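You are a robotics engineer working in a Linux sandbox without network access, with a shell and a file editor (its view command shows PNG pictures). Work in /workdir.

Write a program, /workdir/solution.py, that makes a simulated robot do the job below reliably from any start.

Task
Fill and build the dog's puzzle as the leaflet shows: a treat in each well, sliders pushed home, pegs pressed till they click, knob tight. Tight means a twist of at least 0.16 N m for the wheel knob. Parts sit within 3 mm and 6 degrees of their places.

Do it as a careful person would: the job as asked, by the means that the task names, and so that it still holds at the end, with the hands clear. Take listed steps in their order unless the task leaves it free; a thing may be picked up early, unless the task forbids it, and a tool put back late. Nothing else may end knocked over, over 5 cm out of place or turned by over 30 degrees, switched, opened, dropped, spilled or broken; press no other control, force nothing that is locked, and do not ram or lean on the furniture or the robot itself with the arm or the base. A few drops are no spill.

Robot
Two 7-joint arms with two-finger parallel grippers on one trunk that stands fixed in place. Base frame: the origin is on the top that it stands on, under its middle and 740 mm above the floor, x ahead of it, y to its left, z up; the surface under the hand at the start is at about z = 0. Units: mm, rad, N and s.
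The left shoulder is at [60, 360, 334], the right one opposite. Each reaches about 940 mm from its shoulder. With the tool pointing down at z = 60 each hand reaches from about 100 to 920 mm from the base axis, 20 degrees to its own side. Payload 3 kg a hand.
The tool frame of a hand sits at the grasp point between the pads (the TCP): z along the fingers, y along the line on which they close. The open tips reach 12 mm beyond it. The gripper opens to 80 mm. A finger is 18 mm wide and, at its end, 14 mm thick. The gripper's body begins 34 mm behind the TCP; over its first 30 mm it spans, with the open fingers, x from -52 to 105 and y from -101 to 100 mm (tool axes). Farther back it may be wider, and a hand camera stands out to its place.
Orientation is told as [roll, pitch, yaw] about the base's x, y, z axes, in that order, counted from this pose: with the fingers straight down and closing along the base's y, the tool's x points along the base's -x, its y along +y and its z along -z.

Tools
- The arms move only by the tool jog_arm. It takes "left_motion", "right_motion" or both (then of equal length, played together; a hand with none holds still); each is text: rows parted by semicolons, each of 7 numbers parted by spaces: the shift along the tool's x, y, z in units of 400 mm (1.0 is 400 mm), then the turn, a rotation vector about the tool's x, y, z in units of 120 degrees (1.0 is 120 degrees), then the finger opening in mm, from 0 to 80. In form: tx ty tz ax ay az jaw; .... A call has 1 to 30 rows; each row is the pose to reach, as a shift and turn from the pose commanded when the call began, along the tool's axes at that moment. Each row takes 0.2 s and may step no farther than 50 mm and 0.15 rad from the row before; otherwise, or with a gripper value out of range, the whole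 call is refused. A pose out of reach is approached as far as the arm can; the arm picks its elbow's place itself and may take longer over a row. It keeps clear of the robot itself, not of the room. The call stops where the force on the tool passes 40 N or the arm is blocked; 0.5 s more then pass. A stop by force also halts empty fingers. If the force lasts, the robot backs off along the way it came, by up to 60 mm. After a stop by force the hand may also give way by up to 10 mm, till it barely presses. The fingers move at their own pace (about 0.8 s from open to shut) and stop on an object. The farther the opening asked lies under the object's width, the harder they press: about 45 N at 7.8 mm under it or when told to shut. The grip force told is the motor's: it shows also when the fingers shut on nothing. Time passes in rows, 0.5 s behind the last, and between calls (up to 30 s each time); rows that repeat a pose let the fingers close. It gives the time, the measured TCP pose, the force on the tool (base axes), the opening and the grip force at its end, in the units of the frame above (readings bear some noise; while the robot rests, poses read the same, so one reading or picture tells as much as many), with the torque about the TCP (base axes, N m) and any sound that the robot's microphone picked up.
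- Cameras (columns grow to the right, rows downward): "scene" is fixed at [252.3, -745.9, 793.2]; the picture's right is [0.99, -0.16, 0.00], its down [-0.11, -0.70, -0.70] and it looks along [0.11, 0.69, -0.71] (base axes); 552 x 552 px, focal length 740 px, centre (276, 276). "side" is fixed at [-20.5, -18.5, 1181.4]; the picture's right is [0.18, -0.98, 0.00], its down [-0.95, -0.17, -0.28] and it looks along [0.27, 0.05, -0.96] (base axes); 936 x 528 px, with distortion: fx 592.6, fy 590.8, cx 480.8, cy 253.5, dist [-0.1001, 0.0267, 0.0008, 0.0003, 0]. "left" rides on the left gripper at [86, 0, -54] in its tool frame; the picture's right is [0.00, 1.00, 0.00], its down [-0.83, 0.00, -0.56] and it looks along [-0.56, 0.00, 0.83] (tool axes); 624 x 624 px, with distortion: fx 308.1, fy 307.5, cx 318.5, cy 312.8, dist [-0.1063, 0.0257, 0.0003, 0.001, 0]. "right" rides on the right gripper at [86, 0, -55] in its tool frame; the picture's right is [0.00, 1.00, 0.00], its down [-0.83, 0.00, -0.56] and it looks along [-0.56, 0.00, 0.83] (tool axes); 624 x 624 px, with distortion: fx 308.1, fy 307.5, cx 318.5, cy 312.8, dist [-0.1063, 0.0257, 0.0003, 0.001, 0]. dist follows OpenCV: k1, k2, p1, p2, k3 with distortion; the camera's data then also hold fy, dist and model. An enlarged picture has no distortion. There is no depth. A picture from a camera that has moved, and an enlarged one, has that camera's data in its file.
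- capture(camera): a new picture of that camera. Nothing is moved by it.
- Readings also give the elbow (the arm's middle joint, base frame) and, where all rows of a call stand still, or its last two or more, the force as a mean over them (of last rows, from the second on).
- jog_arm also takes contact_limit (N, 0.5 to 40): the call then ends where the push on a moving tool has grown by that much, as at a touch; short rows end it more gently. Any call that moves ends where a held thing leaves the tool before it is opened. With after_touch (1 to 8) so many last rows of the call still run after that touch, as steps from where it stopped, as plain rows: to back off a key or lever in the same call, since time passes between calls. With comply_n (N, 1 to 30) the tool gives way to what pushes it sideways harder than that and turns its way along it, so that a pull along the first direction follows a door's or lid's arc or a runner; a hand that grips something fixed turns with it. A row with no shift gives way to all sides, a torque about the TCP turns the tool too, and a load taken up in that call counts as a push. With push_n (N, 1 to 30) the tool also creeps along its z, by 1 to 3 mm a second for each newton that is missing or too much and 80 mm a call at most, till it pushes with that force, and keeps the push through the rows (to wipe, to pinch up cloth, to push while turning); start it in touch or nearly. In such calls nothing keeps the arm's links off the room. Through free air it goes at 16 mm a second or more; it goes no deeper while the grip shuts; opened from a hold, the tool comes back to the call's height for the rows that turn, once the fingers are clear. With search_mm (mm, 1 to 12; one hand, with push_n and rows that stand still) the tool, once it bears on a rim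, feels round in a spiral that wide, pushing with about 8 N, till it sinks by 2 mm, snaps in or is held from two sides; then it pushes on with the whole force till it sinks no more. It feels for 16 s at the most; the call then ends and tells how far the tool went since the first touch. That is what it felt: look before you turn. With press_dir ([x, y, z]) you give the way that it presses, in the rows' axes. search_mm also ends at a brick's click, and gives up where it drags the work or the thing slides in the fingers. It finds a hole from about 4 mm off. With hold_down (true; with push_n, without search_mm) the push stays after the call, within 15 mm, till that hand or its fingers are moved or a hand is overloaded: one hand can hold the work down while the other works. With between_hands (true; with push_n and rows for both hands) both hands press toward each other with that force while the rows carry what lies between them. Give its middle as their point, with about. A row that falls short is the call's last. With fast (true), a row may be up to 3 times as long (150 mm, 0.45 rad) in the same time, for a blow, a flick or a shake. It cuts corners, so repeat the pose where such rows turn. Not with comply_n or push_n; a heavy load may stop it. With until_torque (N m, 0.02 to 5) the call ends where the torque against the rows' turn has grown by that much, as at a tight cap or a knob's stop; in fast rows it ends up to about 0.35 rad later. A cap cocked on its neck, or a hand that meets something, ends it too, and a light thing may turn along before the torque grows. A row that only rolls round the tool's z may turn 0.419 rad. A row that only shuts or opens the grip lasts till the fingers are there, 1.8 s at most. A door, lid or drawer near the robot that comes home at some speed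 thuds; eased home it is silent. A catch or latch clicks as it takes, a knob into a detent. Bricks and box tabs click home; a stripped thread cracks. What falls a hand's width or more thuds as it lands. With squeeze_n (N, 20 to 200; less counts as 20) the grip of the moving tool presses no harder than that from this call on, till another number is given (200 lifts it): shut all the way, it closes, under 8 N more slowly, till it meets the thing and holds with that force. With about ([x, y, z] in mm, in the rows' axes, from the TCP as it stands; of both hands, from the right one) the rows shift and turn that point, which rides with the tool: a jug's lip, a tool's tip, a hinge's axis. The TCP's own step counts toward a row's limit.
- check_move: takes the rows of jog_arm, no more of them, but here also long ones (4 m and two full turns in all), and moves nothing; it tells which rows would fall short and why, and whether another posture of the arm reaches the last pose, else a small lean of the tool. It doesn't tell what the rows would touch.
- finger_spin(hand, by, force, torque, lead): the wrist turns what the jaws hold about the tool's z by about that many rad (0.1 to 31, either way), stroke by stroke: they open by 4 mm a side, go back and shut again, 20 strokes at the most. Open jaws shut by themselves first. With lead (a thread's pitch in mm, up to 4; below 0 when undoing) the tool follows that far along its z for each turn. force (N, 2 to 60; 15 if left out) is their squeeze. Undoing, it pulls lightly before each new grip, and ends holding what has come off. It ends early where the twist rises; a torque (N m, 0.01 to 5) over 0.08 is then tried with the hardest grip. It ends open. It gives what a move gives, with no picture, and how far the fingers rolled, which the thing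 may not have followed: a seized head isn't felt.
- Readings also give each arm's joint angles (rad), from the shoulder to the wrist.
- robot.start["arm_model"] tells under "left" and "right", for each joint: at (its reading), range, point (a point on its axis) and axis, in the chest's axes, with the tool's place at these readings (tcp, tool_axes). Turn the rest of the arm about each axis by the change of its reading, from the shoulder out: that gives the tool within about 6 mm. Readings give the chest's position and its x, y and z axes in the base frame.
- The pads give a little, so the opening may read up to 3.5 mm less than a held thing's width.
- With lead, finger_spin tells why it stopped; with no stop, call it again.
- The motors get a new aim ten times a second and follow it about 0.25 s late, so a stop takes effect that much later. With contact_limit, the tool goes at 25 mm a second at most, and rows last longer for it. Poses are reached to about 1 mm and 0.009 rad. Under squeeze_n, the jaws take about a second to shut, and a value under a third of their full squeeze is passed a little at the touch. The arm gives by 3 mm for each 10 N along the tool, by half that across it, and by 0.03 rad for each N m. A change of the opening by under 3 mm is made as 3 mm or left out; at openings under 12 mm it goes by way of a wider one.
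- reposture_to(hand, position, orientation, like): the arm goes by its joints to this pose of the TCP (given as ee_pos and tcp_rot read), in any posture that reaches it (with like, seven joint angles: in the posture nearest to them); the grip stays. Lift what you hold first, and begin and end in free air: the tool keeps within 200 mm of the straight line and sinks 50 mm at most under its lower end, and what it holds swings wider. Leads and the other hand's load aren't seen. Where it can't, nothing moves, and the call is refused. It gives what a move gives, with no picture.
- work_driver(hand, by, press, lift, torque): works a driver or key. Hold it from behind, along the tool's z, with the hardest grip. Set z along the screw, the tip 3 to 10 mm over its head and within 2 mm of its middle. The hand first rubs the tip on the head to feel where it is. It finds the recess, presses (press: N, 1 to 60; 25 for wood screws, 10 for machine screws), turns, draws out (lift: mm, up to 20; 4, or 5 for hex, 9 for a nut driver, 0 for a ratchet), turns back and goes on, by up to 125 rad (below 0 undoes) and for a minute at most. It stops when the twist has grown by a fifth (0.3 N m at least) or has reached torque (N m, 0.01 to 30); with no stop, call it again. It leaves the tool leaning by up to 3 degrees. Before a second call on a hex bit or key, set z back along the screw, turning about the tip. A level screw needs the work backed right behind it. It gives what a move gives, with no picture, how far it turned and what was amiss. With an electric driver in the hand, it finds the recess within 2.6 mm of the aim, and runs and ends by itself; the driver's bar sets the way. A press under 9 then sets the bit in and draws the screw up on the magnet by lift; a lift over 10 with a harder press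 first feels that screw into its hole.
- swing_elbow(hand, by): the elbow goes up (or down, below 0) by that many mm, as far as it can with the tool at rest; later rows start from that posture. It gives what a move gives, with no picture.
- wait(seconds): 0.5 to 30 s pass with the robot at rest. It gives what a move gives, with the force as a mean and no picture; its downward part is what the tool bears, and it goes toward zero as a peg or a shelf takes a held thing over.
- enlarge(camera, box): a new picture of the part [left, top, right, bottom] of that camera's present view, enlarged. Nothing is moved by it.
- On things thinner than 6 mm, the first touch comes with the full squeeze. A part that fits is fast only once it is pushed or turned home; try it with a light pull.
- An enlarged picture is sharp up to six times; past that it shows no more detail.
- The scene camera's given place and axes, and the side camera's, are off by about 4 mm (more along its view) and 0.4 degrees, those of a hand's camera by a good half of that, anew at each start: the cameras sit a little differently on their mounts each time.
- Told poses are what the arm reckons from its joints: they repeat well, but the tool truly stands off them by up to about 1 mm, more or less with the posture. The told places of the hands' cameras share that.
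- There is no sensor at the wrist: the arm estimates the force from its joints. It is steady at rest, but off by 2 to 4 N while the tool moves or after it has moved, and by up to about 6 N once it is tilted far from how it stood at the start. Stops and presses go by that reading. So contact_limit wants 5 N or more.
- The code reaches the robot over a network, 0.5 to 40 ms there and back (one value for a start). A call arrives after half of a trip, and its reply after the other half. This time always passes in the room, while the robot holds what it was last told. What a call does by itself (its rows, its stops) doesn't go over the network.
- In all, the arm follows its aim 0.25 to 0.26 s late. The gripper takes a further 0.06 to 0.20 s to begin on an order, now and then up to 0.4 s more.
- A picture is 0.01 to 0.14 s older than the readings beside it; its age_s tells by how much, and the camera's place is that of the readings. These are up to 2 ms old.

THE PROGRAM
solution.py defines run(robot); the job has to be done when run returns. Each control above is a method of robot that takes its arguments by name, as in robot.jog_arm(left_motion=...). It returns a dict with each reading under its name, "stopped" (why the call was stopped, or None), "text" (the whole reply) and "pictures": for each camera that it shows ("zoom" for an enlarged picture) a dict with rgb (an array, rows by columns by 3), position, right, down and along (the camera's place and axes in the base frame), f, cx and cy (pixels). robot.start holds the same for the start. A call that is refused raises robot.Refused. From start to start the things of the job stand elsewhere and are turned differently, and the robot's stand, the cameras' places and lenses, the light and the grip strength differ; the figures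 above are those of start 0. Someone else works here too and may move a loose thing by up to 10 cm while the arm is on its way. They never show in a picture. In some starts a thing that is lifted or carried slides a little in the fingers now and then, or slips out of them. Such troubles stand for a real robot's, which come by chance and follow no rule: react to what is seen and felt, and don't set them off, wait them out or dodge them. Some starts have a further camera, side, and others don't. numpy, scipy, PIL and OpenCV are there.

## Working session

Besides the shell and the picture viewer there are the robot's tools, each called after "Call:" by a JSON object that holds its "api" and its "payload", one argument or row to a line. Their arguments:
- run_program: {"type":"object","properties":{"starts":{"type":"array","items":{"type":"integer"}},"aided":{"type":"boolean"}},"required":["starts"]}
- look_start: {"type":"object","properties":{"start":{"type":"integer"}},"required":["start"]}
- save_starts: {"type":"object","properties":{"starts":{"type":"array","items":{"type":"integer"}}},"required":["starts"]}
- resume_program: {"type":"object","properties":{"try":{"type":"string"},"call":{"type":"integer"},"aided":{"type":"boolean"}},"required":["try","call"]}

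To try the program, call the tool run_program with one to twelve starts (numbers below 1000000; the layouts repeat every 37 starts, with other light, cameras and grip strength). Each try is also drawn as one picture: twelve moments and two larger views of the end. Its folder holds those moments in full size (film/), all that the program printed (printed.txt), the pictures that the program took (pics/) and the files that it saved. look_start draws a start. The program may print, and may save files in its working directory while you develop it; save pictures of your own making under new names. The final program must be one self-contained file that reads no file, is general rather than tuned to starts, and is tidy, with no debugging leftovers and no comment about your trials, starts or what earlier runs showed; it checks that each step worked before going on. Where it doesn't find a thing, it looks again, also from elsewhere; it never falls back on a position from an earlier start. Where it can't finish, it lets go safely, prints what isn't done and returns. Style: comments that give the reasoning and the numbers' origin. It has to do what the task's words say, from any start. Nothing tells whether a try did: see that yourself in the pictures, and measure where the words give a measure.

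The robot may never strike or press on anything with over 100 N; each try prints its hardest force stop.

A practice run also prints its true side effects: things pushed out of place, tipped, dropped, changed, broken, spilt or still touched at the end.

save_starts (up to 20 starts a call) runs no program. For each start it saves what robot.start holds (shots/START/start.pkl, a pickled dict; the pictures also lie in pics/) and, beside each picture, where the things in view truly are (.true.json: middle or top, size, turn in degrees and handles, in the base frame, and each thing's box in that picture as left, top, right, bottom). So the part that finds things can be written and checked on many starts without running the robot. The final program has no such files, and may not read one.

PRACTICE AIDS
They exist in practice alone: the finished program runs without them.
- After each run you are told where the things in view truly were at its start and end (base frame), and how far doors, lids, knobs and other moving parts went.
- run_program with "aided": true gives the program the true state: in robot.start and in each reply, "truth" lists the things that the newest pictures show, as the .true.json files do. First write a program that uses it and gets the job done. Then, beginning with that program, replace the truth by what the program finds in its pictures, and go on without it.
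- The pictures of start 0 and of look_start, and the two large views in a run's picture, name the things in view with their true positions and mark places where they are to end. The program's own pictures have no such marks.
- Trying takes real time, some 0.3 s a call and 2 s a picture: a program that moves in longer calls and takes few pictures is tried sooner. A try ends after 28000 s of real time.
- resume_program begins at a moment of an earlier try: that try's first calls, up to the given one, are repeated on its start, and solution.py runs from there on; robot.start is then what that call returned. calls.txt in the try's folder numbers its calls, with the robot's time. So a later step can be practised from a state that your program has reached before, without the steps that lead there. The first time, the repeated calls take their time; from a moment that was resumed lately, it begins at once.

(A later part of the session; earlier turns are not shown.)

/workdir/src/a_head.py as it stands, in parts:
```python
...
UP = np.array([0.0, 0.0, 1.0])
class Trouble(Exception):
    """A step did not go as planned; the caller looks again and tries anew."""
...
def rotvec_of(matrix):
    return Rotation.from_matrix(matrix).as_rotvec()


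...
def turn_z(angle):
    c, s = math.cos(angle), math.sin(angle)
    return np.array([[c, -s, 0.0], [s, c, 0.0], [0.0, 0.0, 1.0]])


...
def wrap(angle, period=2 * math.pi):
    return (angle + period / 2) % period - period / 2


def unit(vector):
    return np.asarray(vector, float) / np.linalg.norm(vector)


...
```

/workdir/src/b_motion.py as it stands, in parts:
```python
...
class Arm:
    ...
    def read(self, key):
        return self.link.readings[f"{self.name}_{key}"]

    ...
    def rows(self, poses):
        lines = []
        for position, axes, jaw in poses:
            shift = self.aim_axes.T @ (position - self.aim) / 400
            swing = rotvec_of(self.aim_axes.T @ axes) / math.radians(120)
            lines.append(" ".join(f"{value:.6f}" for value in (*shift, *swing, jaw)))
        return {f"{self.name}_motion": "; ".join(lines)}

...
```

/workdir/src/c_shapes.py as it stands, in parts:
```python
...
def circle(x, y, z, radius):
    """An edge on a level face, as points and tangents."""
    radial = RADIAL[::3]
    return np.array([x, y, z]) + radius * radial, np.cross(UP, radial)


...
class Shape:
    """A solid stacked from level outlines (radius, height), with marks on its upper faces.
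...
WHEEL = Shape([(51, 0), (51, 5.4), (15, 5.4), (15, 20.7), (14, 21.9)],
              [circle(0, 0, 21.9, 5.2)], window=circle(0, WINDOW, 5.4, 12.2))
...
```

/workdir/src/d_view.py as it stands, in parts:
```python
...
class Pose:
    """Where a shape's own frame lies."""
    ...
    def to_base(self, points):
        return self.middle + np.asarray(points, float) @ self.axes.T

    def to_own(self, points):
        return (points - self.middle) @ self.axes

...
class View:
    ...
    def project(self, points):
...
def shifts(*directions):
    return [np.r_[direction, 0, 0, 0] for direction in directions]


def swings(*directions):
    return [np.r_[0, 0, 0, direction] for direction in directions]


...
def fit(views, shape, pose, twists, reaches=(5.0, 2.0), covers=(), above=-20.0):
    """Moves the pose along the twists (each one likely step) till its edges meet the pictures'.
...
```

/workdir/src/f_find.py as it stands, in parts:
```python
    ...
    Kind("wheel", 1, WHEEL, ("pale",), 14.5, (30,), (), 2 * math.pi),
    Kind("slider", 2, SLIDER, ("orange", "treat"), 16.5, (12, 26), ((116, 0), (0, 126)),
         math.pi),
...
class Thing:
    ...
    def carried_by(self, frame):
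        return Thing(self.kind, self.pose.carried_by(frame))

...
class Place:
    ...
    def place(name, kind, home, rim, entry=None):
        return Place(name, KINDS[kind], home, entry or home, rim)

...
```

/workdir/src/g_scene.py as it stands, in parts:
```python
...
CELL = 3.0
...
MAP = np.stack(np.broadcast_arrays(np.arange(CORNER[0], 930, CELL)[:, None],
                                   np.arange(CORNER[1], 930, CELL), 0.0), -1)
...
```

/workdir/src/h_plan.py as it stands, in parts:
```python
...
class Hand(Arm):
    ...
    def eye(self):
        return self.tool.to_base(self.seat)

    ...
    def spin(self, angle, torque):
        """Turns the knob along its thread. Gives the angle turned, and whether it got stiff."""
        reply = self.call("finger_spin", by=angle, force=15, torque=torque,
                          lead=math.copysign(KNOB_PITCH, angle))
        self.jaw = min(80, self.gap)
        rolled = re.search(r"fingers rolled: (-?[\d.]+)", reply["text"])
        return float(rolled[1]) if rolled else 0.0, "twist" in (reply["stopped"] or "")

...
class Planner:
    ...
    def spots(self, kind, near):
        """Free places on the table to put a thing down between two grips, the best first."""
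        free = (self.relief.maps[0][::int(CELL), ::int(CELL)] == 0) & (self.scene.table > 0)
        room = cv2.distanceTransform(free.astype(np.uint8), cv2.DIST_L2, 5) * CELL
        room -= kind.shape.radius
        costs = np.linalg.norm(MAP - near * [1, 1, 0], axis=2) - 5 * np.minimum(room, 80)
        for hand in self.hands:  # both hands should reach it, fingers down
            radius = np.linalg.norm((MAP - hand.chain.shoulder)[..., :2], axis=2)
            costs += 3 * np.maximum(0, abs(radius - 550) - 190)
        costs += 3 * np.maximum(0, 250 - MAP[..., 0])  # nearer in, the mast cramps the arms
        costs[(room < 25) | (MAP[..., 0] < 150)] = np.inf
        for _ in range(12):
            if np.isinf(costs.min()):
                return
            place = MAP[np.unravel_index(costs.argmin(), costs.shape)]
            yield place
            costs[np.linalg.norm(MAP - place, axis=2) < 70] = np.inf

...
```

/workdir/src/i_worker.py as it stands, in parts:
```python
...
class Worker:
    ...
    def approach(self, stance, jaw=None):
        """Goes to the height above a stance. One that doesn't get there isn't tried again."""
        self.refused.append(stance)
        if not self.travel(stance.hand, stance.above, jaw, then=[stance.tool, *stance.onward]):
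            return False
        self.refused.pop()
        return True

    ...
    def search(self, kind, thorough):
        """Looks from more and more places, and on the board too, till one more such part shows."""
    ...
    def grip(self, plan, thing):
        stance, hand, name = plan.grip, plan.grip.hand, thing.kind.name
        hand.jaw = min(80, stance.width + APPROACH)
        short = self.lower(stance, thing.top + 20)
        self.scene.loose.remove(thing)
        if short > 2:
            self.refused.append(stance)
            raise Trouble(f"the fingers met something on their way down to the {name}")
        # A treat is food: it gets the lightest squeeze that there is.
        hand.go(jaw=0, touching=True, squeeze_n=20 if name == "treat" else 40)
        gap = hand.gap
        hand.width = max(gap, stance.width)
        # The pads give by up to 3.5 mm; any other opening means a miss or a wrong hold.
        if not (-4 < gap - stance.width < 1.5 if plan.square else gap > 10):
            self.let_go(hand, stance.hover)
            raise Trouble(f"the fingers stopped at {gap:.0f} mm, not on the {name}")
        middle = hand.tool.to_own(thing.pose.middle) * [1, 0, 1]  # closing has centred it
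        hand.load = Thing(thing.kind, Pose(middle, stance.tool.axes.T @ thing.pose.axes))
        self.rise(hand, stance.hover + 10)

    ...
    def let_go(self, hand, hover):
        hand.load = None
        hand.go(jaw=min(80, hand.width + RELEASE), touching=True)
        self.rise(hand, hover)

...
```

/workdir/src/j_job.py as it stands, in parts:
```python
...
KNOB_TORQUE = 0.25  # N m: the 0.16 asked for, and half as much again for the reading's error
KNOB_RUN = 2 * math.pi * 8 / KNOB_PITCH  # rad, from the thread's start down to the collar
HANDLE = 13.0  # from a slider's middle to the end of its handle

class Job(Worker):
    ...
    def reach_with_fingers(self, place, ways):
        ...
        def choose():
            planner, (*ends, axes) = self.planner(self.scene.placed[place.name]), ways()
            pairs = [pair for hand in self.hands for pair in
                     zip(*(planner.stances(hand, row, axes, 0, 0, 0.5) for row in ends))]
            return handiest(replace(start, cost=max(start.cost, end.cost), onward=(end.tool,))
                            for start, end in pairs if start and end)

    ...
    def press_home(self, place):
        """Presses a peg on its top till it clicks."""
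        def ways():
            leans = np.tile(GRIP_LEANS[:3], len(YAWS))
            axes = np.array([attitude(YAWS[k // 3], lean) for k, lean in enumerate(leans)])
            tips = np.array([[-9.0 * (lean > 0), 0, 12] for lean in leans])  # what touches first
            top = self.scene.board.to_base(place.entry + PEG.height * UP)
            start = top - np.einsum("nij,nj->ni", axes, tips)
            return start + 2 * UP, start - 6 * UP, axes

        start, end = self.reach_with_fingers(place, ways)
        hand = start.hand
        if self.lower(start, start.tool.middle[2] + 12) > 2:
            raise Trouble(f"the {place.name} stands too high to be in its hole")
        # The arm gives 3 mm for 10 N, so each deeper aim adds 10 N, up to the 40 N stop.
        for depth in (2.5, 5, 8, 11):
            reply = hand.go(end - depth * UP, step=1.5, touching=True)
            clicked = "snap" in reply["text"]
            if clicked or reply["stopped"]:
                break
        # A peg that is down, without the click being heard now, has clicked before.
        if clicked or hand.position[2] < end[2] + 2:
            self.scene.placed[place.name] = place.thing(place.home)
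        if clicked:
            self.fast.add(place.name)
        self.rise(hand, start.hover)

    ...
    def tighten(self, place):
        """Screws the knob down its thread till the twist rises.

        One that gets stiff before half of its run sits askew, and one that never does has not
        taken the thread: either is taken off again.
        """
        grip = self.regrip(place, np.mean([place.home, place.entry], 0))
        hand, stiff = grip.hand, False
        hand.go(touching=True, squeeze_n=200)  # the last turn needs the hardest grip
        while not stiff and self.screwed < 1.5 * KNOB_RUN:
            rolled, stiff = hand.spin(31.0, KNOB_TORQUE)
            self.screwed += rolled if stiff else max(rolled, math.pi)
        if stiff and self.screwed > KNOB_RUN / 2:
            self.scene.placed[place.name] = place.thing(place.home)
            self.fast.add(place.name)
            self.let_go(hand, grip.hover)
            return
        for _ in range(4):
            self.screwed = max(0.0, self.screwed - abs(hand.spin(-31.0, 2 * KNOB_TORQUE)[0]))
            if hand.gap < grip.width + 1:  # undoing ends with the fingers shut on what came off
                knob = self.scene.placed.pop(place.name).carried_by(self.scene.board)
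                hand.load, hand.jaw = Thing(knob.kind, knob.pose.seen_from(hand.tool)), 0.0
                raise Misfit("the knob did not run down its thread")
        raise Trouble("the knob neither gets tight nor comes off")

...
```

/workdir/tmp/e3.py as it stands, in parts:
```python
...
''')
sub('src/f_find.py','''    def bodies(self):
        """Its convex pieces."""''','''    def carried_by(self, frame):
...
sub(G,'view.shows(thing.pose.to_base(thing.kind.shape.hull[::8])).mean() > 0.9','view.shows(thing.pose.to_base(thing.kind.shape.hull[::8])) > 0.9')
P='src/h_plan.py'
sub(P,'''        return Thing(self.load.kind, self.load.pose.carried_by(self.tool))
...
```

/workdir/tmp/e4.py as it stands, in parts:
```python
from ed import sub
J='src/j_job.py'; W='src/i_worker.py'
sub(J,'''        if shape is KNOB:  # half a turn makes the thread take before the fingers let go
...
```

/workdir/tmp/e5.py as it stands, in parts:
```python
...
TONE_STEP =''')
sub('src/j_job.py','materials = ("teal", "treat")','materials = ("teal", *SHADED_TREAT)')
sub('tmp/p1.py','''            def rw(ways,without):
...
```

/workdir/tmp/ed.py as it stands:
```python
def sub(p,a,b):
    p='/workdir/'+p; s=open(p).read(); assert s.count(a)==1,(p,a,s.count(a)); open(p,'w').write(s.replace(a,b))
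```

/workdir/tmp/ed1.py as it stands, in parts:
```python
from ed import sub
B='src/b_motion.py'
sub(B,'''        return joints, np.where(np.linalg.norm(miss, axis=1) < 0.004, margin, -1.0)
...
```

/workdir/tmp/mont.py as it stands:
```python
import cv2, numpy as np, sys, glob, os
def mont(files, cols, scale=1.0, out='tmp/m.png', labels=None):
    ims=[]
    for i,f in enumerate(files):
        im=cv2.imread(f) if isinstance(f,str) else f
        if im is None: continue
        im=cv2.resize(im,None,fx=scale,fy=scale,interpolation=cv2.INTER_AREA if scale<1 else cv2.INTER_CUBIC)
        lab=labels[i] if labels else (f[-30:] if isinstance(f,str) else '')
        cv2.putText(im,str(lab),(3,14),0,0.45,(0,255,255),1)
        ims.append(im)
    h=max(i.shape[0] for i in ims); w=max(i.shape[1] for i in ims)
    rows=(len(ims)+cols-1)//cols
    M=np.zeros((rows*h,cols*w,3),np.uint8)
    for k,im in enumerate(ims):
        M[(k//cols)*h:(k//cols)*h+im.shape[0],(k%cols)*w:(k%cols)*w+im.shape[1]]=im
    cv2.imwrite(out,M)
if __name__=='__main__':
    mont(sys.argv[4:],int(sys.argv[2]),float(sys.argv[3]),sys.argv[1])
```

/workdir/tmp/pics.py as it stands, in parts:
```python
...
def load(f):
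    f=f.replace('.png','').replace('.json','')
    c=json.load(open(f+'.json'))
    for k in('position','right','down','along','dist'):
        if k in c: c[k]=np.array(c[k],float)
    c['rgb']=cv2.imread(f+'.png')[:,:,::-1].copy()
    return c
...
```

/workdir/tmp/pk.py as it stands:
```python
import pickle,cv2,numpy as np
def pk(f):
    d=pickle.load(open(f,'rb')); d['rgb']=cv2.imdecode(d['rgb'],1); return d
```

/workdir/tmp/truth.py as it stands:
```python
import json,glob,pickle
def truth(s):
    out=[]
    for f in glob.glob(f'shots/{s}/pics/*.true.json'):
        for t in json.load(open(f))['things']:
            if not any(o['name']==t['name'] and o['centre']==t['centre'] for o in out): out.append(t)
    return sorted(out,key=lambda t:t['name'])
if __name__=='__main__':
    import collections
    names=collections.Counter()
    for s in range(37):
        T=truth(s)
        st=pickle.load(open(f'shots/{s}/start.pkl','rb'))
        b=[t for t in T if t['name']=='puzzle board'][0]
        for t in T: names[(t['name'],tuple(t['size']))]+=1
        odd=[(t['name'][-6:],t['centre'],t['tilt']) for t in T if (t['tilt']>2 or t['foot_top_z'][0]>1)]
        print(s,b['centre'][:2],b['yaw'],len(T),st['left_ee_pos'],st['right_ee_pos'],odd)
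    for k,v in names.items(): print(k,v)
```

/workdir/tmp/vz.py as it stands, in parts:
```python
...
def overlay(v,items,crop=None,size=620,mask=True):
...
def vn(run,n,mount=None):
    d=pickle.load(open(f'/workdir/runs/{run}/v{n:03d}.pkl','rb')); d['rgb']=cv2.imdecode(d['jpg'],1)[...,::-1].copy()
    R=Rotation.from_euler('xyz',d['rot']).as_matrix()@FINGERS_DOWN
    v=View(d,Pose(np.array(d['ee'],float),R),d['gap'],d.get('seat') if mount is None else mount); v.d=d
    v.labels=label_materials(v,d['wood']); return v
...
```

```bash
cd /workdir/tmp; cat > e1.py <<'E'
from ed import sub
sub('src/b_motion.py','''        lines = []
        for position, axes, jaw in poses:
            shift = self.aim_axes.T @ (position - self.aim) / 400
            swing = rotvec_of(self.aim_axes.T @ axes) / math.radians(120)
            lines.append(" ".join(f"{value:.6f}" for value in (*shift, *swing, jaw)))
''','''        """The poses as text. check_move needs the turns to run on past half a turn, unwrapped."""
        lines, last = [], np.zeros(3)
        for position, axes, jaw in poses:
            shift = self.aim_axes.T @ (position - self.aim) / 400
            swing = rotvec_of(self.aim_axes.T @ axes)
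            if np.linalg.norm(swing - last) > math.pi:
                swing -= 2 * math.pi * unit(swing)
            last = swing
            row = (*shift, *swing / math.radians(120), jaw)
            lines.append(" ".join(f"{value:.6f}" for value in row))
''')
sub('src/f_find.py','16.5, (12, 26), ((116','16.5, (14, 26), ((116')
sub('src/i_worker.py','''            self.let_go(hand, stance.hover)
            raise Trouble(f"the fingers stopped''','''            self.refused.append(stance)
            self.let_go(hand, stance.hover)
            raise Trouble(f"the fingers stopped''')
sub('src/j_job.py','''        while not stiff and self.screwed < 1.5 * KNOB_RUN:
            rolled, stiff = hand.spin(31.0, KNOB_TORQUE)
            self.screwed += rolled if stiff else max(rolled, math.pi)
''','''        while not stiff and self.screwed < 1.5 * KNOB_RUN:
            self.screwed += KNOB_SPIN  # counted beforehand, should the call be broken off
            rolled, stiff = hand.spin(KNOB_SPIN, KNOB_TORQUE)
            self.screwed += max(rolled, 0 if stiff else math.pi) - KNOB_SPIN
''')
sub('src/j_job.py','''HANDLE = 13.0''','''KNOB_SPIN = 7.5  # rad a call: three strokes of the wrist
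HANDLE = 13.0''')
sub('src/j_job.py','cost=max(start.cost, end.cost), onward','cost=start.cost + end.cost, onward')
sub('src/j_job.py','''        if clicked:
            self.fast.add(place.name)
        self.rise''','''        else:  # it stands askew, and may yield to a push from another side
            self.refused.append(start)
        if clicked:
            self.fast.add(place.name)
        self.rise''')
sub('src/h_plan.py','''        free = (self.relief.maps[0][::int(CELL), ::int(CELL)] == 0) & (self.scene.table > 0)
        room = cv2.distanceTransform(free.astype(np.uint8), cv2.DIST_L2, 5) * CELL
        room -= kind.shape.radius
        costs = np.linalg.norm(MAP - near * [1, 1, 0], axis=2) - 5 * np.minimum(room, 80)
''','''        heights = self.relief.maps[0][::int(CELL), ::int(CELL)]
        room, headroom = (CELL * ndimage.distance_transform_edt(free) for free in
                          ((heights == 0) & (self.scene.table > 0), heights < 45))
        room -= kind.shape.radius
        costs = np.linalg.norm(MAP - near * [1, 1, 0], axis=2) - 5 * np.minimum(room, 80)
        costs -= 5 * np.minimum(headroom, 130)  # the gripper's body has to fit, any way round
''')
E
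python e1.py; cd ..; tmp/lg.sh 024_start20 '==== wheel attempt 0' '==== collar attempt 0' 200 | grep -E 'locate|load |inspect|approach' | head -40
```

```text
[245.8] approach left [564.1,121.9,20.5] yaw 75 lean -0 hover 80.5 cost 0.16 ok q [0.5,0.5,-0.1,2.2,0.1,0.5,1.7]
[245.8] locate v80 wheel [564.1,121.9,10.9] -> [565.4,122.4,10.9] yaw 105.3 tilt 0 dir 0 0.77 0.97 [([566,122,11],105,0)] 0.1s
[251] grip wheel gap 28.7 load [-0.1,-0,8.9] 
[251] approach left [354.8,-206.3,50.9] yaw -115 lean -0 hover 110.9 cost 0.2 REFUSED q [0.6,0.4,-0.1,2.2,0.1,0.5,1.7]
[253.2] approach left [564,122.9,20.4] yaw 75 lean -0 hover 80.4 cost 0 ok q [0.6,0.4,-0.1,2.2,0.1,0.5,1.7]
[253.2] load v82 [-0.1,0.2,9] change [0,0.2,0] [-0,-0,-0] score [0.74,0.77,0.76] base [563.9,123.6,71.3] yaw 105.4 tilt 0 dir 165 [([564,123,72],105,1)]
[257.6] locate v84 wheel [563.9,122.7,11] -> [563.6,123.3,11] yaw 104.9 tilt 0 dir 0 0.79 0.97 [([564,122,11],105,0)] 0.1s
[259.3] approach left [563.6,123.3,20.5] yaw 45 lean -0 hover 80.5 cost 0.2 ok q [0.5,0.4,-0,2.2,0,0.5,1.2]
[259.3] locate v86 wheel [563.6,123.3,11] -> [563.9,123.1,10.9] yaw 104.8 tilt 0 dir 0 0.78 0.97 [([564,122,11],105,0)] 0.2s
[264.3] grip wheel gap 29 load [-0.2,0,9.2] 
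[264.3] approach left [354.9,-206.4,51.1] yaw -145 lean -0 hover 111.1 cost 0.2 REFUSED q [0.5,0.4,-0,2.2,0,0.5,1.2]
[266.7] approach left [563.9,122.9,20.6] yaw 45 lean -0 hover 80.6 cost 0 ok q [0.5,0.4,-0,2.2,0,0.5,1.2]
[266.7] load v88 [-0.1,0.2,9.2] change [0,0.2,0] [0,0,-0] score [0.74,0.76,0.76] base [563.9,123.3,72.4] yaw 104.7 tilt 0 dir -45 [([564,123,72],104,0)]
[271.3] locate v90 wheel [564.2,122.5,11] -> [563.8,122.8,10.9] yaw 104.4 tilt 0 dir 0 0.79 0.96 [([564,122,11],104,0)] 0.2s
[273.3] approach left [563.8,122.8,20.5] yaw 15 lean -0 hover 80.5 cost 0.2 ok q [0.3,0.4,0.1,2.2,-0.1,0.5,0.8]
[273.3] locate v92 wheel [563.8,122.8,10.9] -> [564.4,122.8,10.9] yaw 108.4 tilt 0 dir 0 0.75 0.95 [([564,122,11],104,0)] 0.4s
[275] approach left [564.4,122.8,20.5] yaw 30 lean -0 hover 80.5 cost 0.17 ok q [0.4,0.4,0,2.2,-0,0.5,1]
[275] locate v94 wheel [564.4,122.8,10.9] -> [564.4,122.6,10.9] yaw 102.1 tilt 0 dir 0 0.78 0.96 [([564,122,11],104,0)] 0.2s
[276.4] approach left [564.4,122.6,20.5] yaw 15 lean -0 hover 80.5 cost 0.18 ok q [0.3,0.4,0.1,2.2,-0.1,0.5,0.8]
[276.4] locate v96 wheel [564.4,122.6,10.9] -> [564.3,122.8,10.9] yaw 107.4 tilt 0 dir 0 0.76 0.96 [([564,122,11],104,0)] 0.2s
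[281.8] grip wheel gap 29 load [-0,-0,9.3] 
[281.8] approach left [354.8,-206.4,51.2] yaw -178 lean -0 hover 111.2 cost 0.43 REFUSED q [0.3,0.4,0.1,2.2,-0.1,0.5,0.8]
[283.9] approach left [564,123,20.7] yaw 15 lean -0 hover 80.7 cost 0 ok q [0.3,0.4,0.1,2.2,-0.1,0.5,0.8]
[283.9] load v98 [-0.1,0.3,9.2] change [-0,0.3,-0.1] [0,0,0] score [0.68,0.7,0.7] base [563.9,123.3,70.7] yaw 107.2 tilt 0 dir 0 [([564,123,71],104,0)]
[288.6] locate v100 wheel [564.1,123,11] -> [563.8,123,11] yaw 106.6 tilt 0 dir 0 0.77 0.96 [([564,123,11],104,0)] 0.1s
[292.7] approach left [563.8,123,20.5] yaw -135 lean -0 hover 80.5 cost 0.43 ok q [-0.2,0.5,0.6,2.2,-0.6,0.6,-1.5]
[292.7] locate v102 wheel [563.8,123,11] -> [563.5,121.3,11] yaw 103.8 tilt 0 dir 0 0.85 0.83 [([564,123,11],104,0)] 0.3s
[297.8] grip wheel gap 29 load [-0.5,-0,9.4] 
[300.8] approach left [354.3,-206.8,51.4] yaw 36 lean -0 hover 111.4 cost 0.2 ok q [0.9,0.6,0.2,1.9,-0.2,0.7,1.8]
[300.8] load v104 [0.4,0.1,9.5] change [1,0.1,0.1] [0,-0,-0] score [0.64,0.76,0.76] base [355,-207.3,103.3] yaw -85 tilt 0 dir 48 [([355,-207,103],-85,0)]
[306.3] inspect v105 wheel -> [-0.6,40,41.9] yaw -0.1 tilt 0 dir 0 0.81 [-0.6,40,41.9] yaw -0.1 tilt 0 dir 0 [([-0.5,40,42],0,0)]
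```

```bash
cd /workdir/tmp; cat > m3.py <<'E'
exec(open('/workdir/tmp/vz.py').read())
run='024_start20'
L={l[0]:l for l in pickle.load(open(f'/workdir/runs/{run}/loc.pkl','rb'))}
ims=[]
for n in (90,92,94,96):
    v=vn(run,n); ims.append(overlay(v,[(WHEEL,Pose(*L[n][5]))],1.1,470))
cv2.imwrite('o.png',np.hstack(ims))
E
python m3.py; sed -n '/^def fit(/,/^def fit_board/p' ../src/d_view.py
```

```text
def fit(views, shape, pose, twists, reaches=(5.0, 2.0), covers=(), above=-20.0):
    """Moves the pose along the twists (each one likely step) till its edges meet the pictures'.

    Edges behind the covers (convex bodies) or sunk below a height are left out. Gives the pose
    and a score from 0 to 1: the share of edge points that lie on an edge.
    """
    twists, random = np.array(twists, float), np.random.default_rng(0)
    for reach in (*reaches, None, None):
        probes = [Probes(view, shape, pose, reach or 1.5, covers, above) for view in views]
        rates = np.vstack([p.rates(pose.middle, twists) for p in probes if len(p.points)]
                          or [np.zeros((0, len(twists)))])
        if len(rates) < 20:
            return pose, 0.0
        if reach:
            spread = np.linalg.inv(rates.T @ rates / len(rates) / 6 ** 2 + np.eye(len(twists)))
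            change = vote(np.vstack([p.strength for p in probes]), rates, spread, random)
        else:
            peaks = [p.nearest_peaks(max(1.2, 0.35 * p.view.scale(pose.middle))) for p in probes]
            offsets, weights = (np.concatenate(part) for part in zip(*peaks))
            weighted = rates.T * weights
            change = np.linalg.solve(weighted @ rates + 4 * np.eye(len(twists)), weighted @ offsets)
        pose = pose.moved(change @ twists)
    return pose, float(weights.mean())


X_AXIS, Y_AXIS = np.eye(3)[:2]
LEVEL_FREEDOM = shifts(3 * X_AXIS, 3 * Y_AXIS) + swings(0.02 * UP)


def fit_board(views, board, covers=()):
```

View /workdir/tmp/o.png

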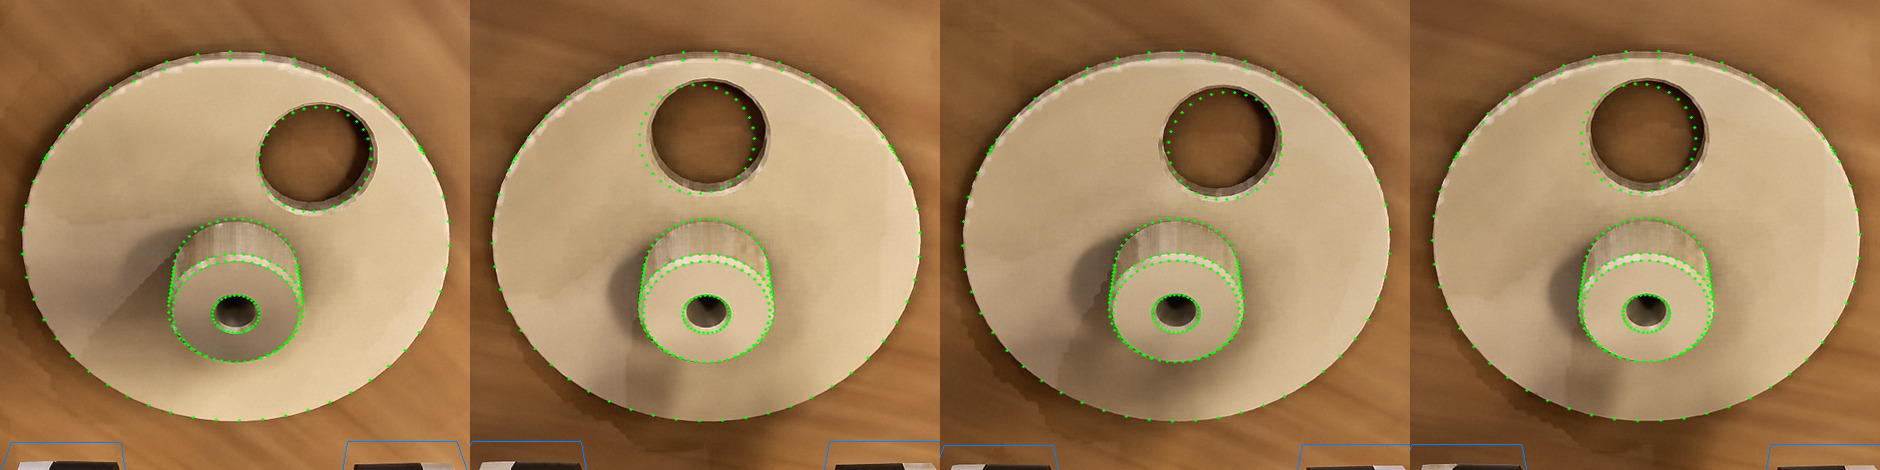

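```bash
cd /workdir/tmp; cat > m4.py <<'E'
exec(open('/workdir/tmp/vz.py').read())
import re
items=[]
for f in sorted(glob.glob('/workdir/runs/02[0-4]_*/log.txt')):
    run=f.split('/')[-2]
    if not os.path.exists(f'/workdir/runs/{run}/loc.pkl'): continue
    L={l[0]:l for l in pickle.load(open(f'/workdir/runs/{run}/loc.pkl','rb'))}
    for line in open(f):
        m=re.search(r'locate v(\d+) wheel .*\[\(\[.*\], (-?[\d.]+), ',line)
        if m and int(m[1]) in L and L[int(m[1])][5]:
            n=int(m[1]); v=vn(run,n); p=Pose(*L[n][5]); d=np.linalg.norm(v.camera.middle-p.middle)
            if d<250: items.append((run,n,v,p,float(m[2])))
print(len(items))
for W,R in [(33.7,12.2),(34,12.5),(34,13),(34.5,12.5),(34.5,13),(35,12.5),(35,13),(34.5,13.5),(34,12),(34.5,12)]:
    sh=Shape([(51, 0), (51, 5.4), (15, 5.4), (15, 20.7), (14, 21.9)],[circle(0, 0, 21.9, 5.2)], window=circle(0, W, 5.4, R))
    E=[];S=[]
    for run,n,v,p,t in items:
        for off in (-5,0,5):
            q,s=fit([v],sh,Pose(p.middle,turn_z(math.radians(t+off))),shifts(2*X,2*Y)+swings(0.2*UP),(4,2))
            E.append(math.degrees(wrap(q.yaw-math.radians(t)))); S.append(s)
    E=np.array(E); print(W,R,'score',np.mean(S).round(3),'rms',np.sqrt((E**2).mean()).round(2),'max',abs(E).max().round(1))
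E
python m4.py
```

```text
16
33.7 12.2 score 0.769 rms 2.04 max 12.2
34 12.5 score 0.772 rms 2.21 max 10.4
34 13 score 0.748 rms 4.22 max 11.9
34.5 12.5 score 0.757 rms 1.84 max 8.3
34.5 13 score 0.742 rms 5.46 max 22.9
35 12.5 score 0.73 rms 4.89 max 11.9
35 13 score 0.733 rms 4.7 max 14.1
34.5 13.5 score 0.723 rms 7.43 max 26.2
34 12 score 0.764 rms 0.96 max 3.8
34.5 12 score 0.747 rms 3.28 max 9.2
```

```bash
cd /workdir; sed -n '/^class Probes/,/^def fit(/p' src/d_view.py; sed -n 1,54p src/c_shapes.py
```

```text
class Probes:
    """Lines across a shape's predicted edges in one view, with the edge strength along them."""

    COUNT = 41

    def __init__(self, view, shape, pose, reach, covers=(), above=-20.0):
        own, tangents = shape.edges(pose.to_own(view.camera.middle))
        points = pose.to_base(own)
        pixels = view.project(points)
        along = view.project(points + 0.1 * tangents @ pose.axes.T) - pixels
        along /= np.linalg.norm(along, axis=1, keepdims=True) + 1e-9
        free = view.clear_of(covers)
        seen = (view.sample(free, pixels) > 0) & (points[:, 2] > above)
        self.view = view
        self.own, self.points, self.pixels = own[seen], points[seen], pixels[seen]
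        self.normals = along[seen, ::-1] * [-1, 1]
        self.step = max(0.4, 2 * reach * view.scale(pose.middle) / (self.COUNT - 1))
        self.strength = np.zeros((0, self.COUNT))
        if seen.any():
            self.strength = self.measure(along[seen], free)

    def measure(self, along, free):
        offsets = (np.arange(self.COUNT) - self.COUNT // 2) * self.step
        lines = self.pixels[:, None] + offsets[:, None] * self.normals[:, None]
        tones = sum(self.view.sample(self.view.tones, lines + side * along[:, None])
                    for side in (-1.5, 0, 1.5)) / 3
        slope = np.linalg.norm(np.gradient(tones, axis=1), axis=2) / min(self.step, 1.5)
        slope *= self.view.sample(free, lines) > 0
        # Each clear edge becomes a peak near 1, whatever its contrast; the wood's grain and
        # the picture's noise, with slopes of about 0.01 a pixel, stay low.
        nearby = ndimage.maximum_filter1d(slope, 2 * math.ceil(3 / self.step) + 1, axis=1)
        return (slope / (nearby + 1e-6)) ** 2 * nearby ** 2 / (nearby ** 2 + 0.025 ** 2)

    def rates(self, middle, twists):
        """How many steps each edge point moves along its line for each twist."""
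        shifts = twists[:, None, :3] + np.cross(twists[:, None, 3:], self.points - middle)
        moved = self.view.project(self.points + 0.01 * shifts) - self.pixels
        return np.einsum("kij,ij->ik", moved, self.normals) / (0.01 * self.step)

    def nearest_peaks(self, width):
        """Offset (steps) and strength of the edge within this many pixels of the prediction."""
        middle, rows = self.COUNT // 2, np.arange(len(self.strength))
        closeness = np.exp(-0.5 * ((np.arange(self.COUNT) - middle) * self.step / width) ** 2)
        index = np.clip((self.strength * closeness).argmax(1), 1, self.COUNT - 2)
        for _ in range(3):
            before, at, after = (self.strength[rows, index + k] for k in (-1, 0, 1))
            index = np.clip(index + (after > at) - (before > np.maximum(at, after)), 1,
                            self.COUNT - 2)
        before, at, after = (self.strength[rows, index + k] for k in (-1, 0, 1))
        fraction = np.clip((before - after) / (2 * np.minimum(before - 2 * at + after, -1e-6)),
                           -1, 1)
        return index + fraction - middle, at * closeness[index]


def shifts(*directions):
    return [np.r_[direction, 0, 0, 0] for direction in directions]


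def swings(*directions):
    return [np.r_[0, 0, 0, direction] for direction in directions]


def vote(strength, rates, spread, random):
    """The change of pose that most edge points agree on, by narrowing random draws."""
    rows, middle = np.arange(len(strength)), strength.shape[1] // 2
    mean = np.zeros(rates.shape[1])
    for blur in (2.0, 1.4, 1.0, 0.6):
        smooth = ndimage.gaussian_filter1d(strength, blur, axis=1)
        smooth[:, [0, -1]] = smooth.mean()
        draws = random.multivariate_normal(mean, spread, 300, method="cholesky")
        draws[0] = mean
        index = np.clip(np.rint(draws @ rates.T).astype(int) + middle, 0, 2 * middle)
        scores = smooth[rows, index].mean(1) - 0.002 * (draws ** 2).sum(1)
        best = draws[np.argsort(-scores)[:25]]
        mean = best[:4].mean(0)
        spread = 0.1 * spread + (best - mean).T @ (best - mean) / len(best)
    return mean


def fit(views, shape, pose, twists, reaches=(5.0, 2.0), covers=(), above=-20.0):
# ---------------------------------------------------------------------------------------------
# Shapes. The sizes are measured in enlarged pictures, against the table top at z = 0.
# ---------------------------------------------------------------------------------------------

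ANGLES = np.arange(96) * 2 * math.pi / 96
RADIAL = np.stack([np.cos(ANGLES), np.sin(ANGLES), 0 * ANGLES], 1)


def oblong(half_x, half_y, corner):
    """A rectangle with rounded corners, as its radius at each of the ANGLES."""
    low, high = np.zeros(len(ANGLES)), np.full(len(ANGLES), half_x + half_y)
    for _ in range(20):
        radius = (low + high) / 2
        over = np.abs(radius[:, None] * RADIAL[:, :2]) - [half_x - corner, half_y - corner]
        outside = np.linalg.norm(np.maximum(over, 0), axis=1) > corner
        low, high = np.where(outside, low, radius), np.where(outside, radius, high)
    return low


def circle(x, y, z, radius):
    """An edge on a level face, as points and tangents."""
    radial = RADIAL[::3]
    return np.array([x, y, z]) + radius * radial, np.cross(UP, radial)


def segment(start, end):
    start, end = np.array(start, float), np.array(end, float)
    shares = np.linspace(0.05, 0.95, max(3, int(np.linalg.norm(end - start) / 6)))[:, None]
    return start + shares * (end - start), np.tile(unit(end - start), (len(shares), 1))


class Shape:
    """A solid stacked from level outlines (radius, height), with marks on its upper faces.

    Its own frame has z along its axis and the origin at half its height, or else at its foot.
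    """

    def __init__(self, outlines, marks=(), window=None, centred=True):
        self.radii = np.array([np.broadcast_to(radius, ANGLES.shape) for radius, _ in outlines])
        heights = np.array([height for _, height in outlines], float)
        self.height, self.radius = heights[-1], self.radii.max()
        origin = self.height / 2 * centred * UP
        self.levels = heights - origin[2]
        self.rings = self.radii[:, :, None] * RADIAL + self.levels[:, None, None] * UP
        self.hull = self.rings.reshape(-1, 3)
        self.slices = [self.rings[k:k + 2].reshape(-1, 3) for k in np.flatnonzero(np.diff(heights))]
        self.window = None if window is None else window[0] - origin
        around = np.roll(self.rings, -1, 1) - self.rings
        around /= np.linalg.norm(around, axis=2, keepdims=True)
        upward = self.rings[1:] - self.rings[:-1]
        faces = np.cross(around[:-1] + around[1:], upward)
        faces /= np.linalg.norm(faces, axis=2, keepdims=True)
        lids = np.tile(UP, (1, len(ANGLES), 1))
        stack = np.concatenate([-lids, faces, lids])
```

```bash
cd /workdir/tmp; cat > m5.py <<'E'
exec(open('m4.py').read().split("print(len(items))")[0])
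ims=[]
for run,n,v,p,t in items:
    P=Pose(p.middle,turn_z(math.radians(t)))
    g=np.arange(-18,18,0.125); G=np.stack(np.broadcast_arrays(g[None,:],34-g[:,None],5.4-WHEEL.height/2),-1)
    im=cv2.remap(v.rgb,v.project(P.to_base(G)).astype(np.float32),None,cv2.INTER_CUBIC)[...,::-1].copy()
    for k in range(24):
        for R,c in((12,(0,255,0)),(13,(255,0,0))):
            a=k*math.pi/12; cv2.circle(im,(int(144+8*R*math.cos(a)),int(144+8*R*math.sin(a))),1,c,-1)
    e=P.to_own(v.camera.middle)-[0,34,0]; e=e/e[2]; cv2.line(im,(144,144),(int(144+43*e[0]),int(144-43*e[1])),(0,0,255),1)
    ims.append(im)
cv2.imwrite('o.png',np.vstack([np.hstack(ims[k:k+6]) for k in (0,10)]))
E
python m5.py
```

```text
(no output)
```

View /workdir/tmp/o.png

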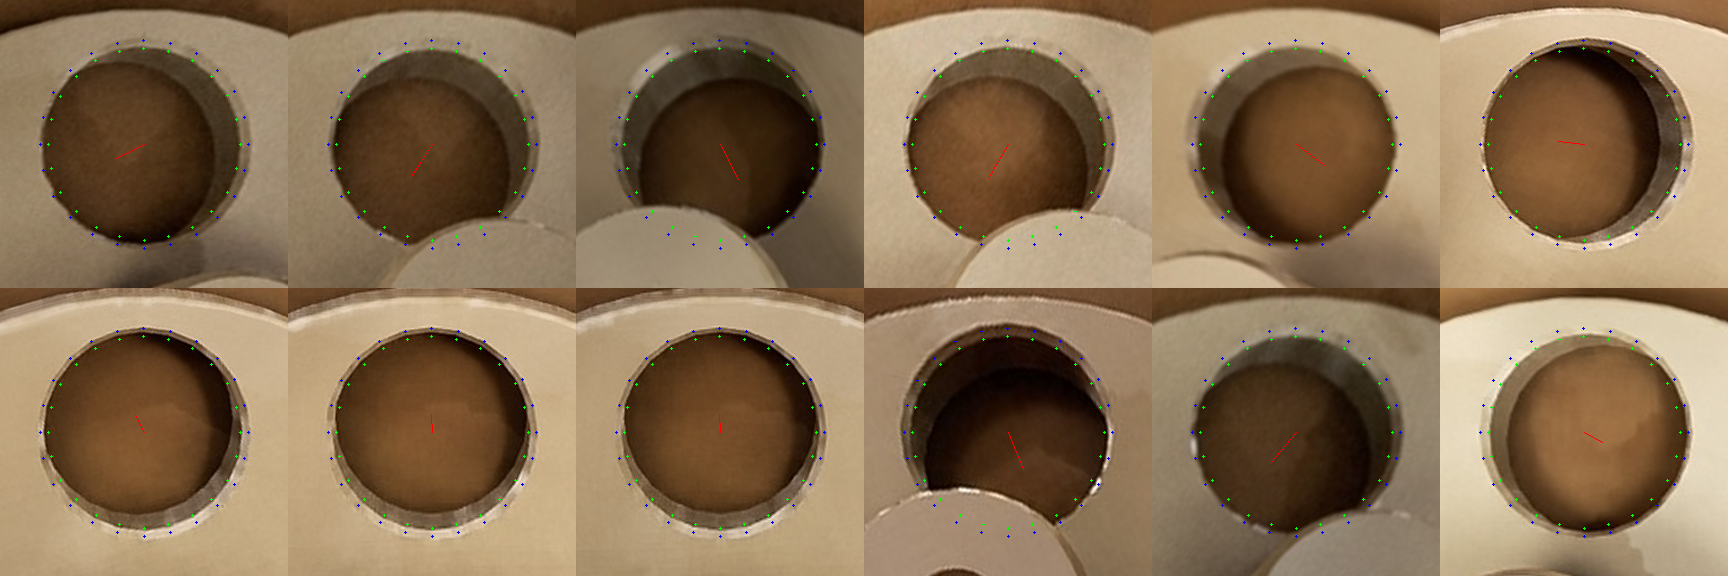

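```bash
cd /workdir/tmp; cat > m6.py <<'E'
exec(open('m4.py').read().split("print(len(items))")[0])
import re
for f in sorted(glob.glob('/workdir/runs/02[0-4]_*/log.txt')):
    run=f.split('/')[-2]; B=None
    for line in open(f):
        m=re.search(r'board \[\d+\] \[(.*?), (.*?)\] (\S+) score',line)
        if m: B=Pose(np.array([float(m[1]),float(m[2]),0]),turn_z(math.radians(float(m[3]))))
        m=re.search(r'inspect v(\d+) wheel -> \[(.*?)\] .*\[\(\[.*\], (-?[\d.]+), ',line)
        if m and os.path.exists(f'/workdir/runs/{run}/v{int(m[1])+1:03d}.pkl'):
            p=Pose(np.array(eval(m[2])),np.eye(3)).carried_by(B)
            items.append((run,-int(m[1]),vn(run,int(m[1])+1),p,float(m[3])+math.degrees(B.yaw)))
print(len(items))
for W,R,z in [(34,12.5,5.4),(34,12.4,5.0),(34,12.2,5.0),(34,12.5,4.6)]:
  sh=Shape([(51, 0), (51, 5.4), (15, 5.4), (15, 20.7), (14, 21.9)],[circle(0, 0, 21.9, 5.2)], window=circle(0, W, z, R))
  for reaches in [None,(6,2),(5,)]:
    E=[];S=[]
    for run,n,v,p,t in items:
        for off in (-7,-3,0,3,7):
            q,s=fit([v],sh,Pose(p.middle,turn_z(math.radians(t+off))),shifts(2*X,2*Y)+swings(0.2*UP),(4,2))
            if reaches: q,s=fit([v],sh,q,swings(0.1*UP),reaches)
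            E.append(math.degrees(wrap(q.yaw-math.radians(t)))); S.append(s)
    E=np.array(E); print(W,R,z,reaches,'score',np.mean(S).round(3),'rms',np.sqrt((E**2).mean()).round(2),'max',abs(E).max().round(1),'n>2',(abs(E)>2).sum(),'of',len(E))
E
python m6.py
```

```text
31
34 12.5 5.4 None score 0.723 rms 3.42 max 20.2 n>2 17 of 155
34 12.5 5.4 (6, 2) score 0.726 rms 4.23 max 26.4 n>2 10 of 155
34 12.5 5.4 (5,) score 0.725 rms 3.62 max 22.7 n>2 12 of 155
34 12.4 5.0 None score 0.736 rms 3.26 max 16.6 n>2 15 of 155
34 12.4 5.0 (6, 2) score 0.738 rms 3.13 max 17.6 n>2 9 of 155
34 12.4 5.0 (5,) score 0.738 rms 3.47 max 26.4 n>2 10 of 155
34 12.2 5.0 None score 0.74 rms 1.88 max 21.1 n>2 3 of 155
34 12.2 5.0 (6, 2) score 0.741 rms 2.12 max 26.1 n>2 1 of 155
34 12.2 5.0 (5,) score 0.741 rms 2.11 max 26.0 n>2 1 of 155
34 12.5 4.6 None score 0.73 rms 3.2 max 22.6 n>2 10 of 155
34 12.5 4.6 (6, 2) score 0.731 rms 3.92 max 28.8 n>2 8 of 155
34 12.5 4.6 (5,) score 0.731 rms 3.75 max 27.7 n>2 8 of 155
```

```bash
cd /workdir/tmp; cat > m7.py <<'E'
exec(open('m6.py').read().split("for W,R,z in")[0])
for W,R,z in [(34,12.2,5.0),(34,12.0,5.0),(34,12.2,4.7)]:
  sh=Shape([(51, 0), (51, 5.4), (15, 5.4), (15, 20.7), (14, 21.9)],[circle(0, 0, 21.9, 5.2)], window=circle(0, W, z, R))
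  for first,reaches in [(0,(6,2)),(0,(8,)),(0.05,(6,2)),(0.1,(6,2))]:
    E=[];S=[]
    for run,n,v,p,t in items:
        for off in (-9,-5,0,5,9):
            q,s=fit([v],sh,Pose(p.middle+[1,-1,0],turn_z(math.radians(t+off))),shifts(2*X,2*Y)+(swings(first*UP) if first else []),(4,2))
            q,s=fit([v],sh,q,swings(0.1*UP),reaches)
            E.append(math.degrees(wrap(q.yaw-math.radians(t)))); S.append(s)
    E=np.array(E); print(W,R,z,first,reaches,'score',np.mean(S).round(3),'rms',np.sqrt((E**2).mean()).round(2),'max',abs(E).max().round(1),'n>2',(abs(E)>2).sum(),'of',len(E),[(items[k//5][:2],k%5) for k in np.flatnonzero(abs(E)>2)][:4])
E
python m7.py
```

```text
31
34 12.2 5.0 0 (6, 2) score 0.737 rms 1.86 max 11.5 n>2 7 of 155 [(('024_start20', 80), np.int64(4)), (('024_start20', 84), np.int64(4)), (('024_start20', 86), np.int64(4)), (('024_start20', 90), np.int64(4))]
34 12.2 5.0 0 (8,) score 0.74 rms 0.49 max 4.3 n>2 1 of 155 [(('024_start20', -105), np.int64(4))]
34 12.2 5.0 0.05 (6, 2) score 0.736 rms 3.42 max 21.9 n>2 10 of 155 [(('023_start32', 71), np.int64(4)), (('024_start20', 84), np.int64(4)), (('024_start5', 73), np.int64(4)), (('023_start24', -73), np.int64(0))]
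34 12.2 5.0 0.1 (6, 2) score 0.737 rms 3.07 max 18.9 n>2 8 of 155 [(('023_start17', 108), np.int64(4)), (('023_start24', 69), np.int64(0)), (('024_start20', 84), np.int64(4)), (('023_start24', -73), np.int64(0))]
34 12.0 5.0 0 (6, 2) score 0.719 rms 0.81 max 6.4 n>2 2 of 155 [(('024_start20', 86), np.int64(0)), (('024_start20', 86), np.int64(4))]
34 12.0 5.0 0 (8,) score 0.719 rms 0.42 max 1.0 n>2 0 of 155 []
34 12.0 5.0 0.05 (6, 2) score 0.717 rms 3.46 max 21.4 n>2 9 of 155 [(('023_start17', 101), np.int64(4)), (('024_start5', 73), np.int64(4)), (('023_start17', -207), np.int64(0)), (('023_start24', -73), np.int64(0))]
34 12.0 5.0 0.1 (6, 2) score 0.718 rms 2.44 max 18.6 n>2 6 of 155 [(('023_start17', 108), np.int64(4)), (('023_start17', -111), np.int64(4)), (('023_start24', -73), np.int64(0)), (('023_start32', -74), np.int64(0))]
34 12.2 4.7 0 (6, 2) score 0.733 rms 1.3 max 8.7 n>2 5 of 155 [(('024_start20', 84), np.int64(4)), (('024_start20', 86), np.int64(4)), (('024_start20', 90), np.int64(4)), (('024_start20', 94), np.int64(4))]
34 12.2 4.7 0 (8,) score 0.735 rms 0.47 max 3.4 n>2 1 of 155 [(('024_start20', -105), np.int64(4))]
34 12.2 4.7 0.05 (6, 2) score 0.731 rms 3.73 max 25.8 n>2 10 of 155 [(('023_start17', 101), np.int64(4)), (('023_start32', 71), np.int64(4)), (('024_start5', 73), np.int64(4)), (('023_start17', -111), np.int64(0))]
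34 12.2 4.7 0.1 (6, 2) score 0.732 rms 3.49 max 26.8 n>2 9 of 155 [(('023_start17', 108), np.int64(4)), (('023_start24', 69), np.int64(0)), (('024_start5', 73), np.int64(4)), (('023_start24', -73), np.int64(0))]
```

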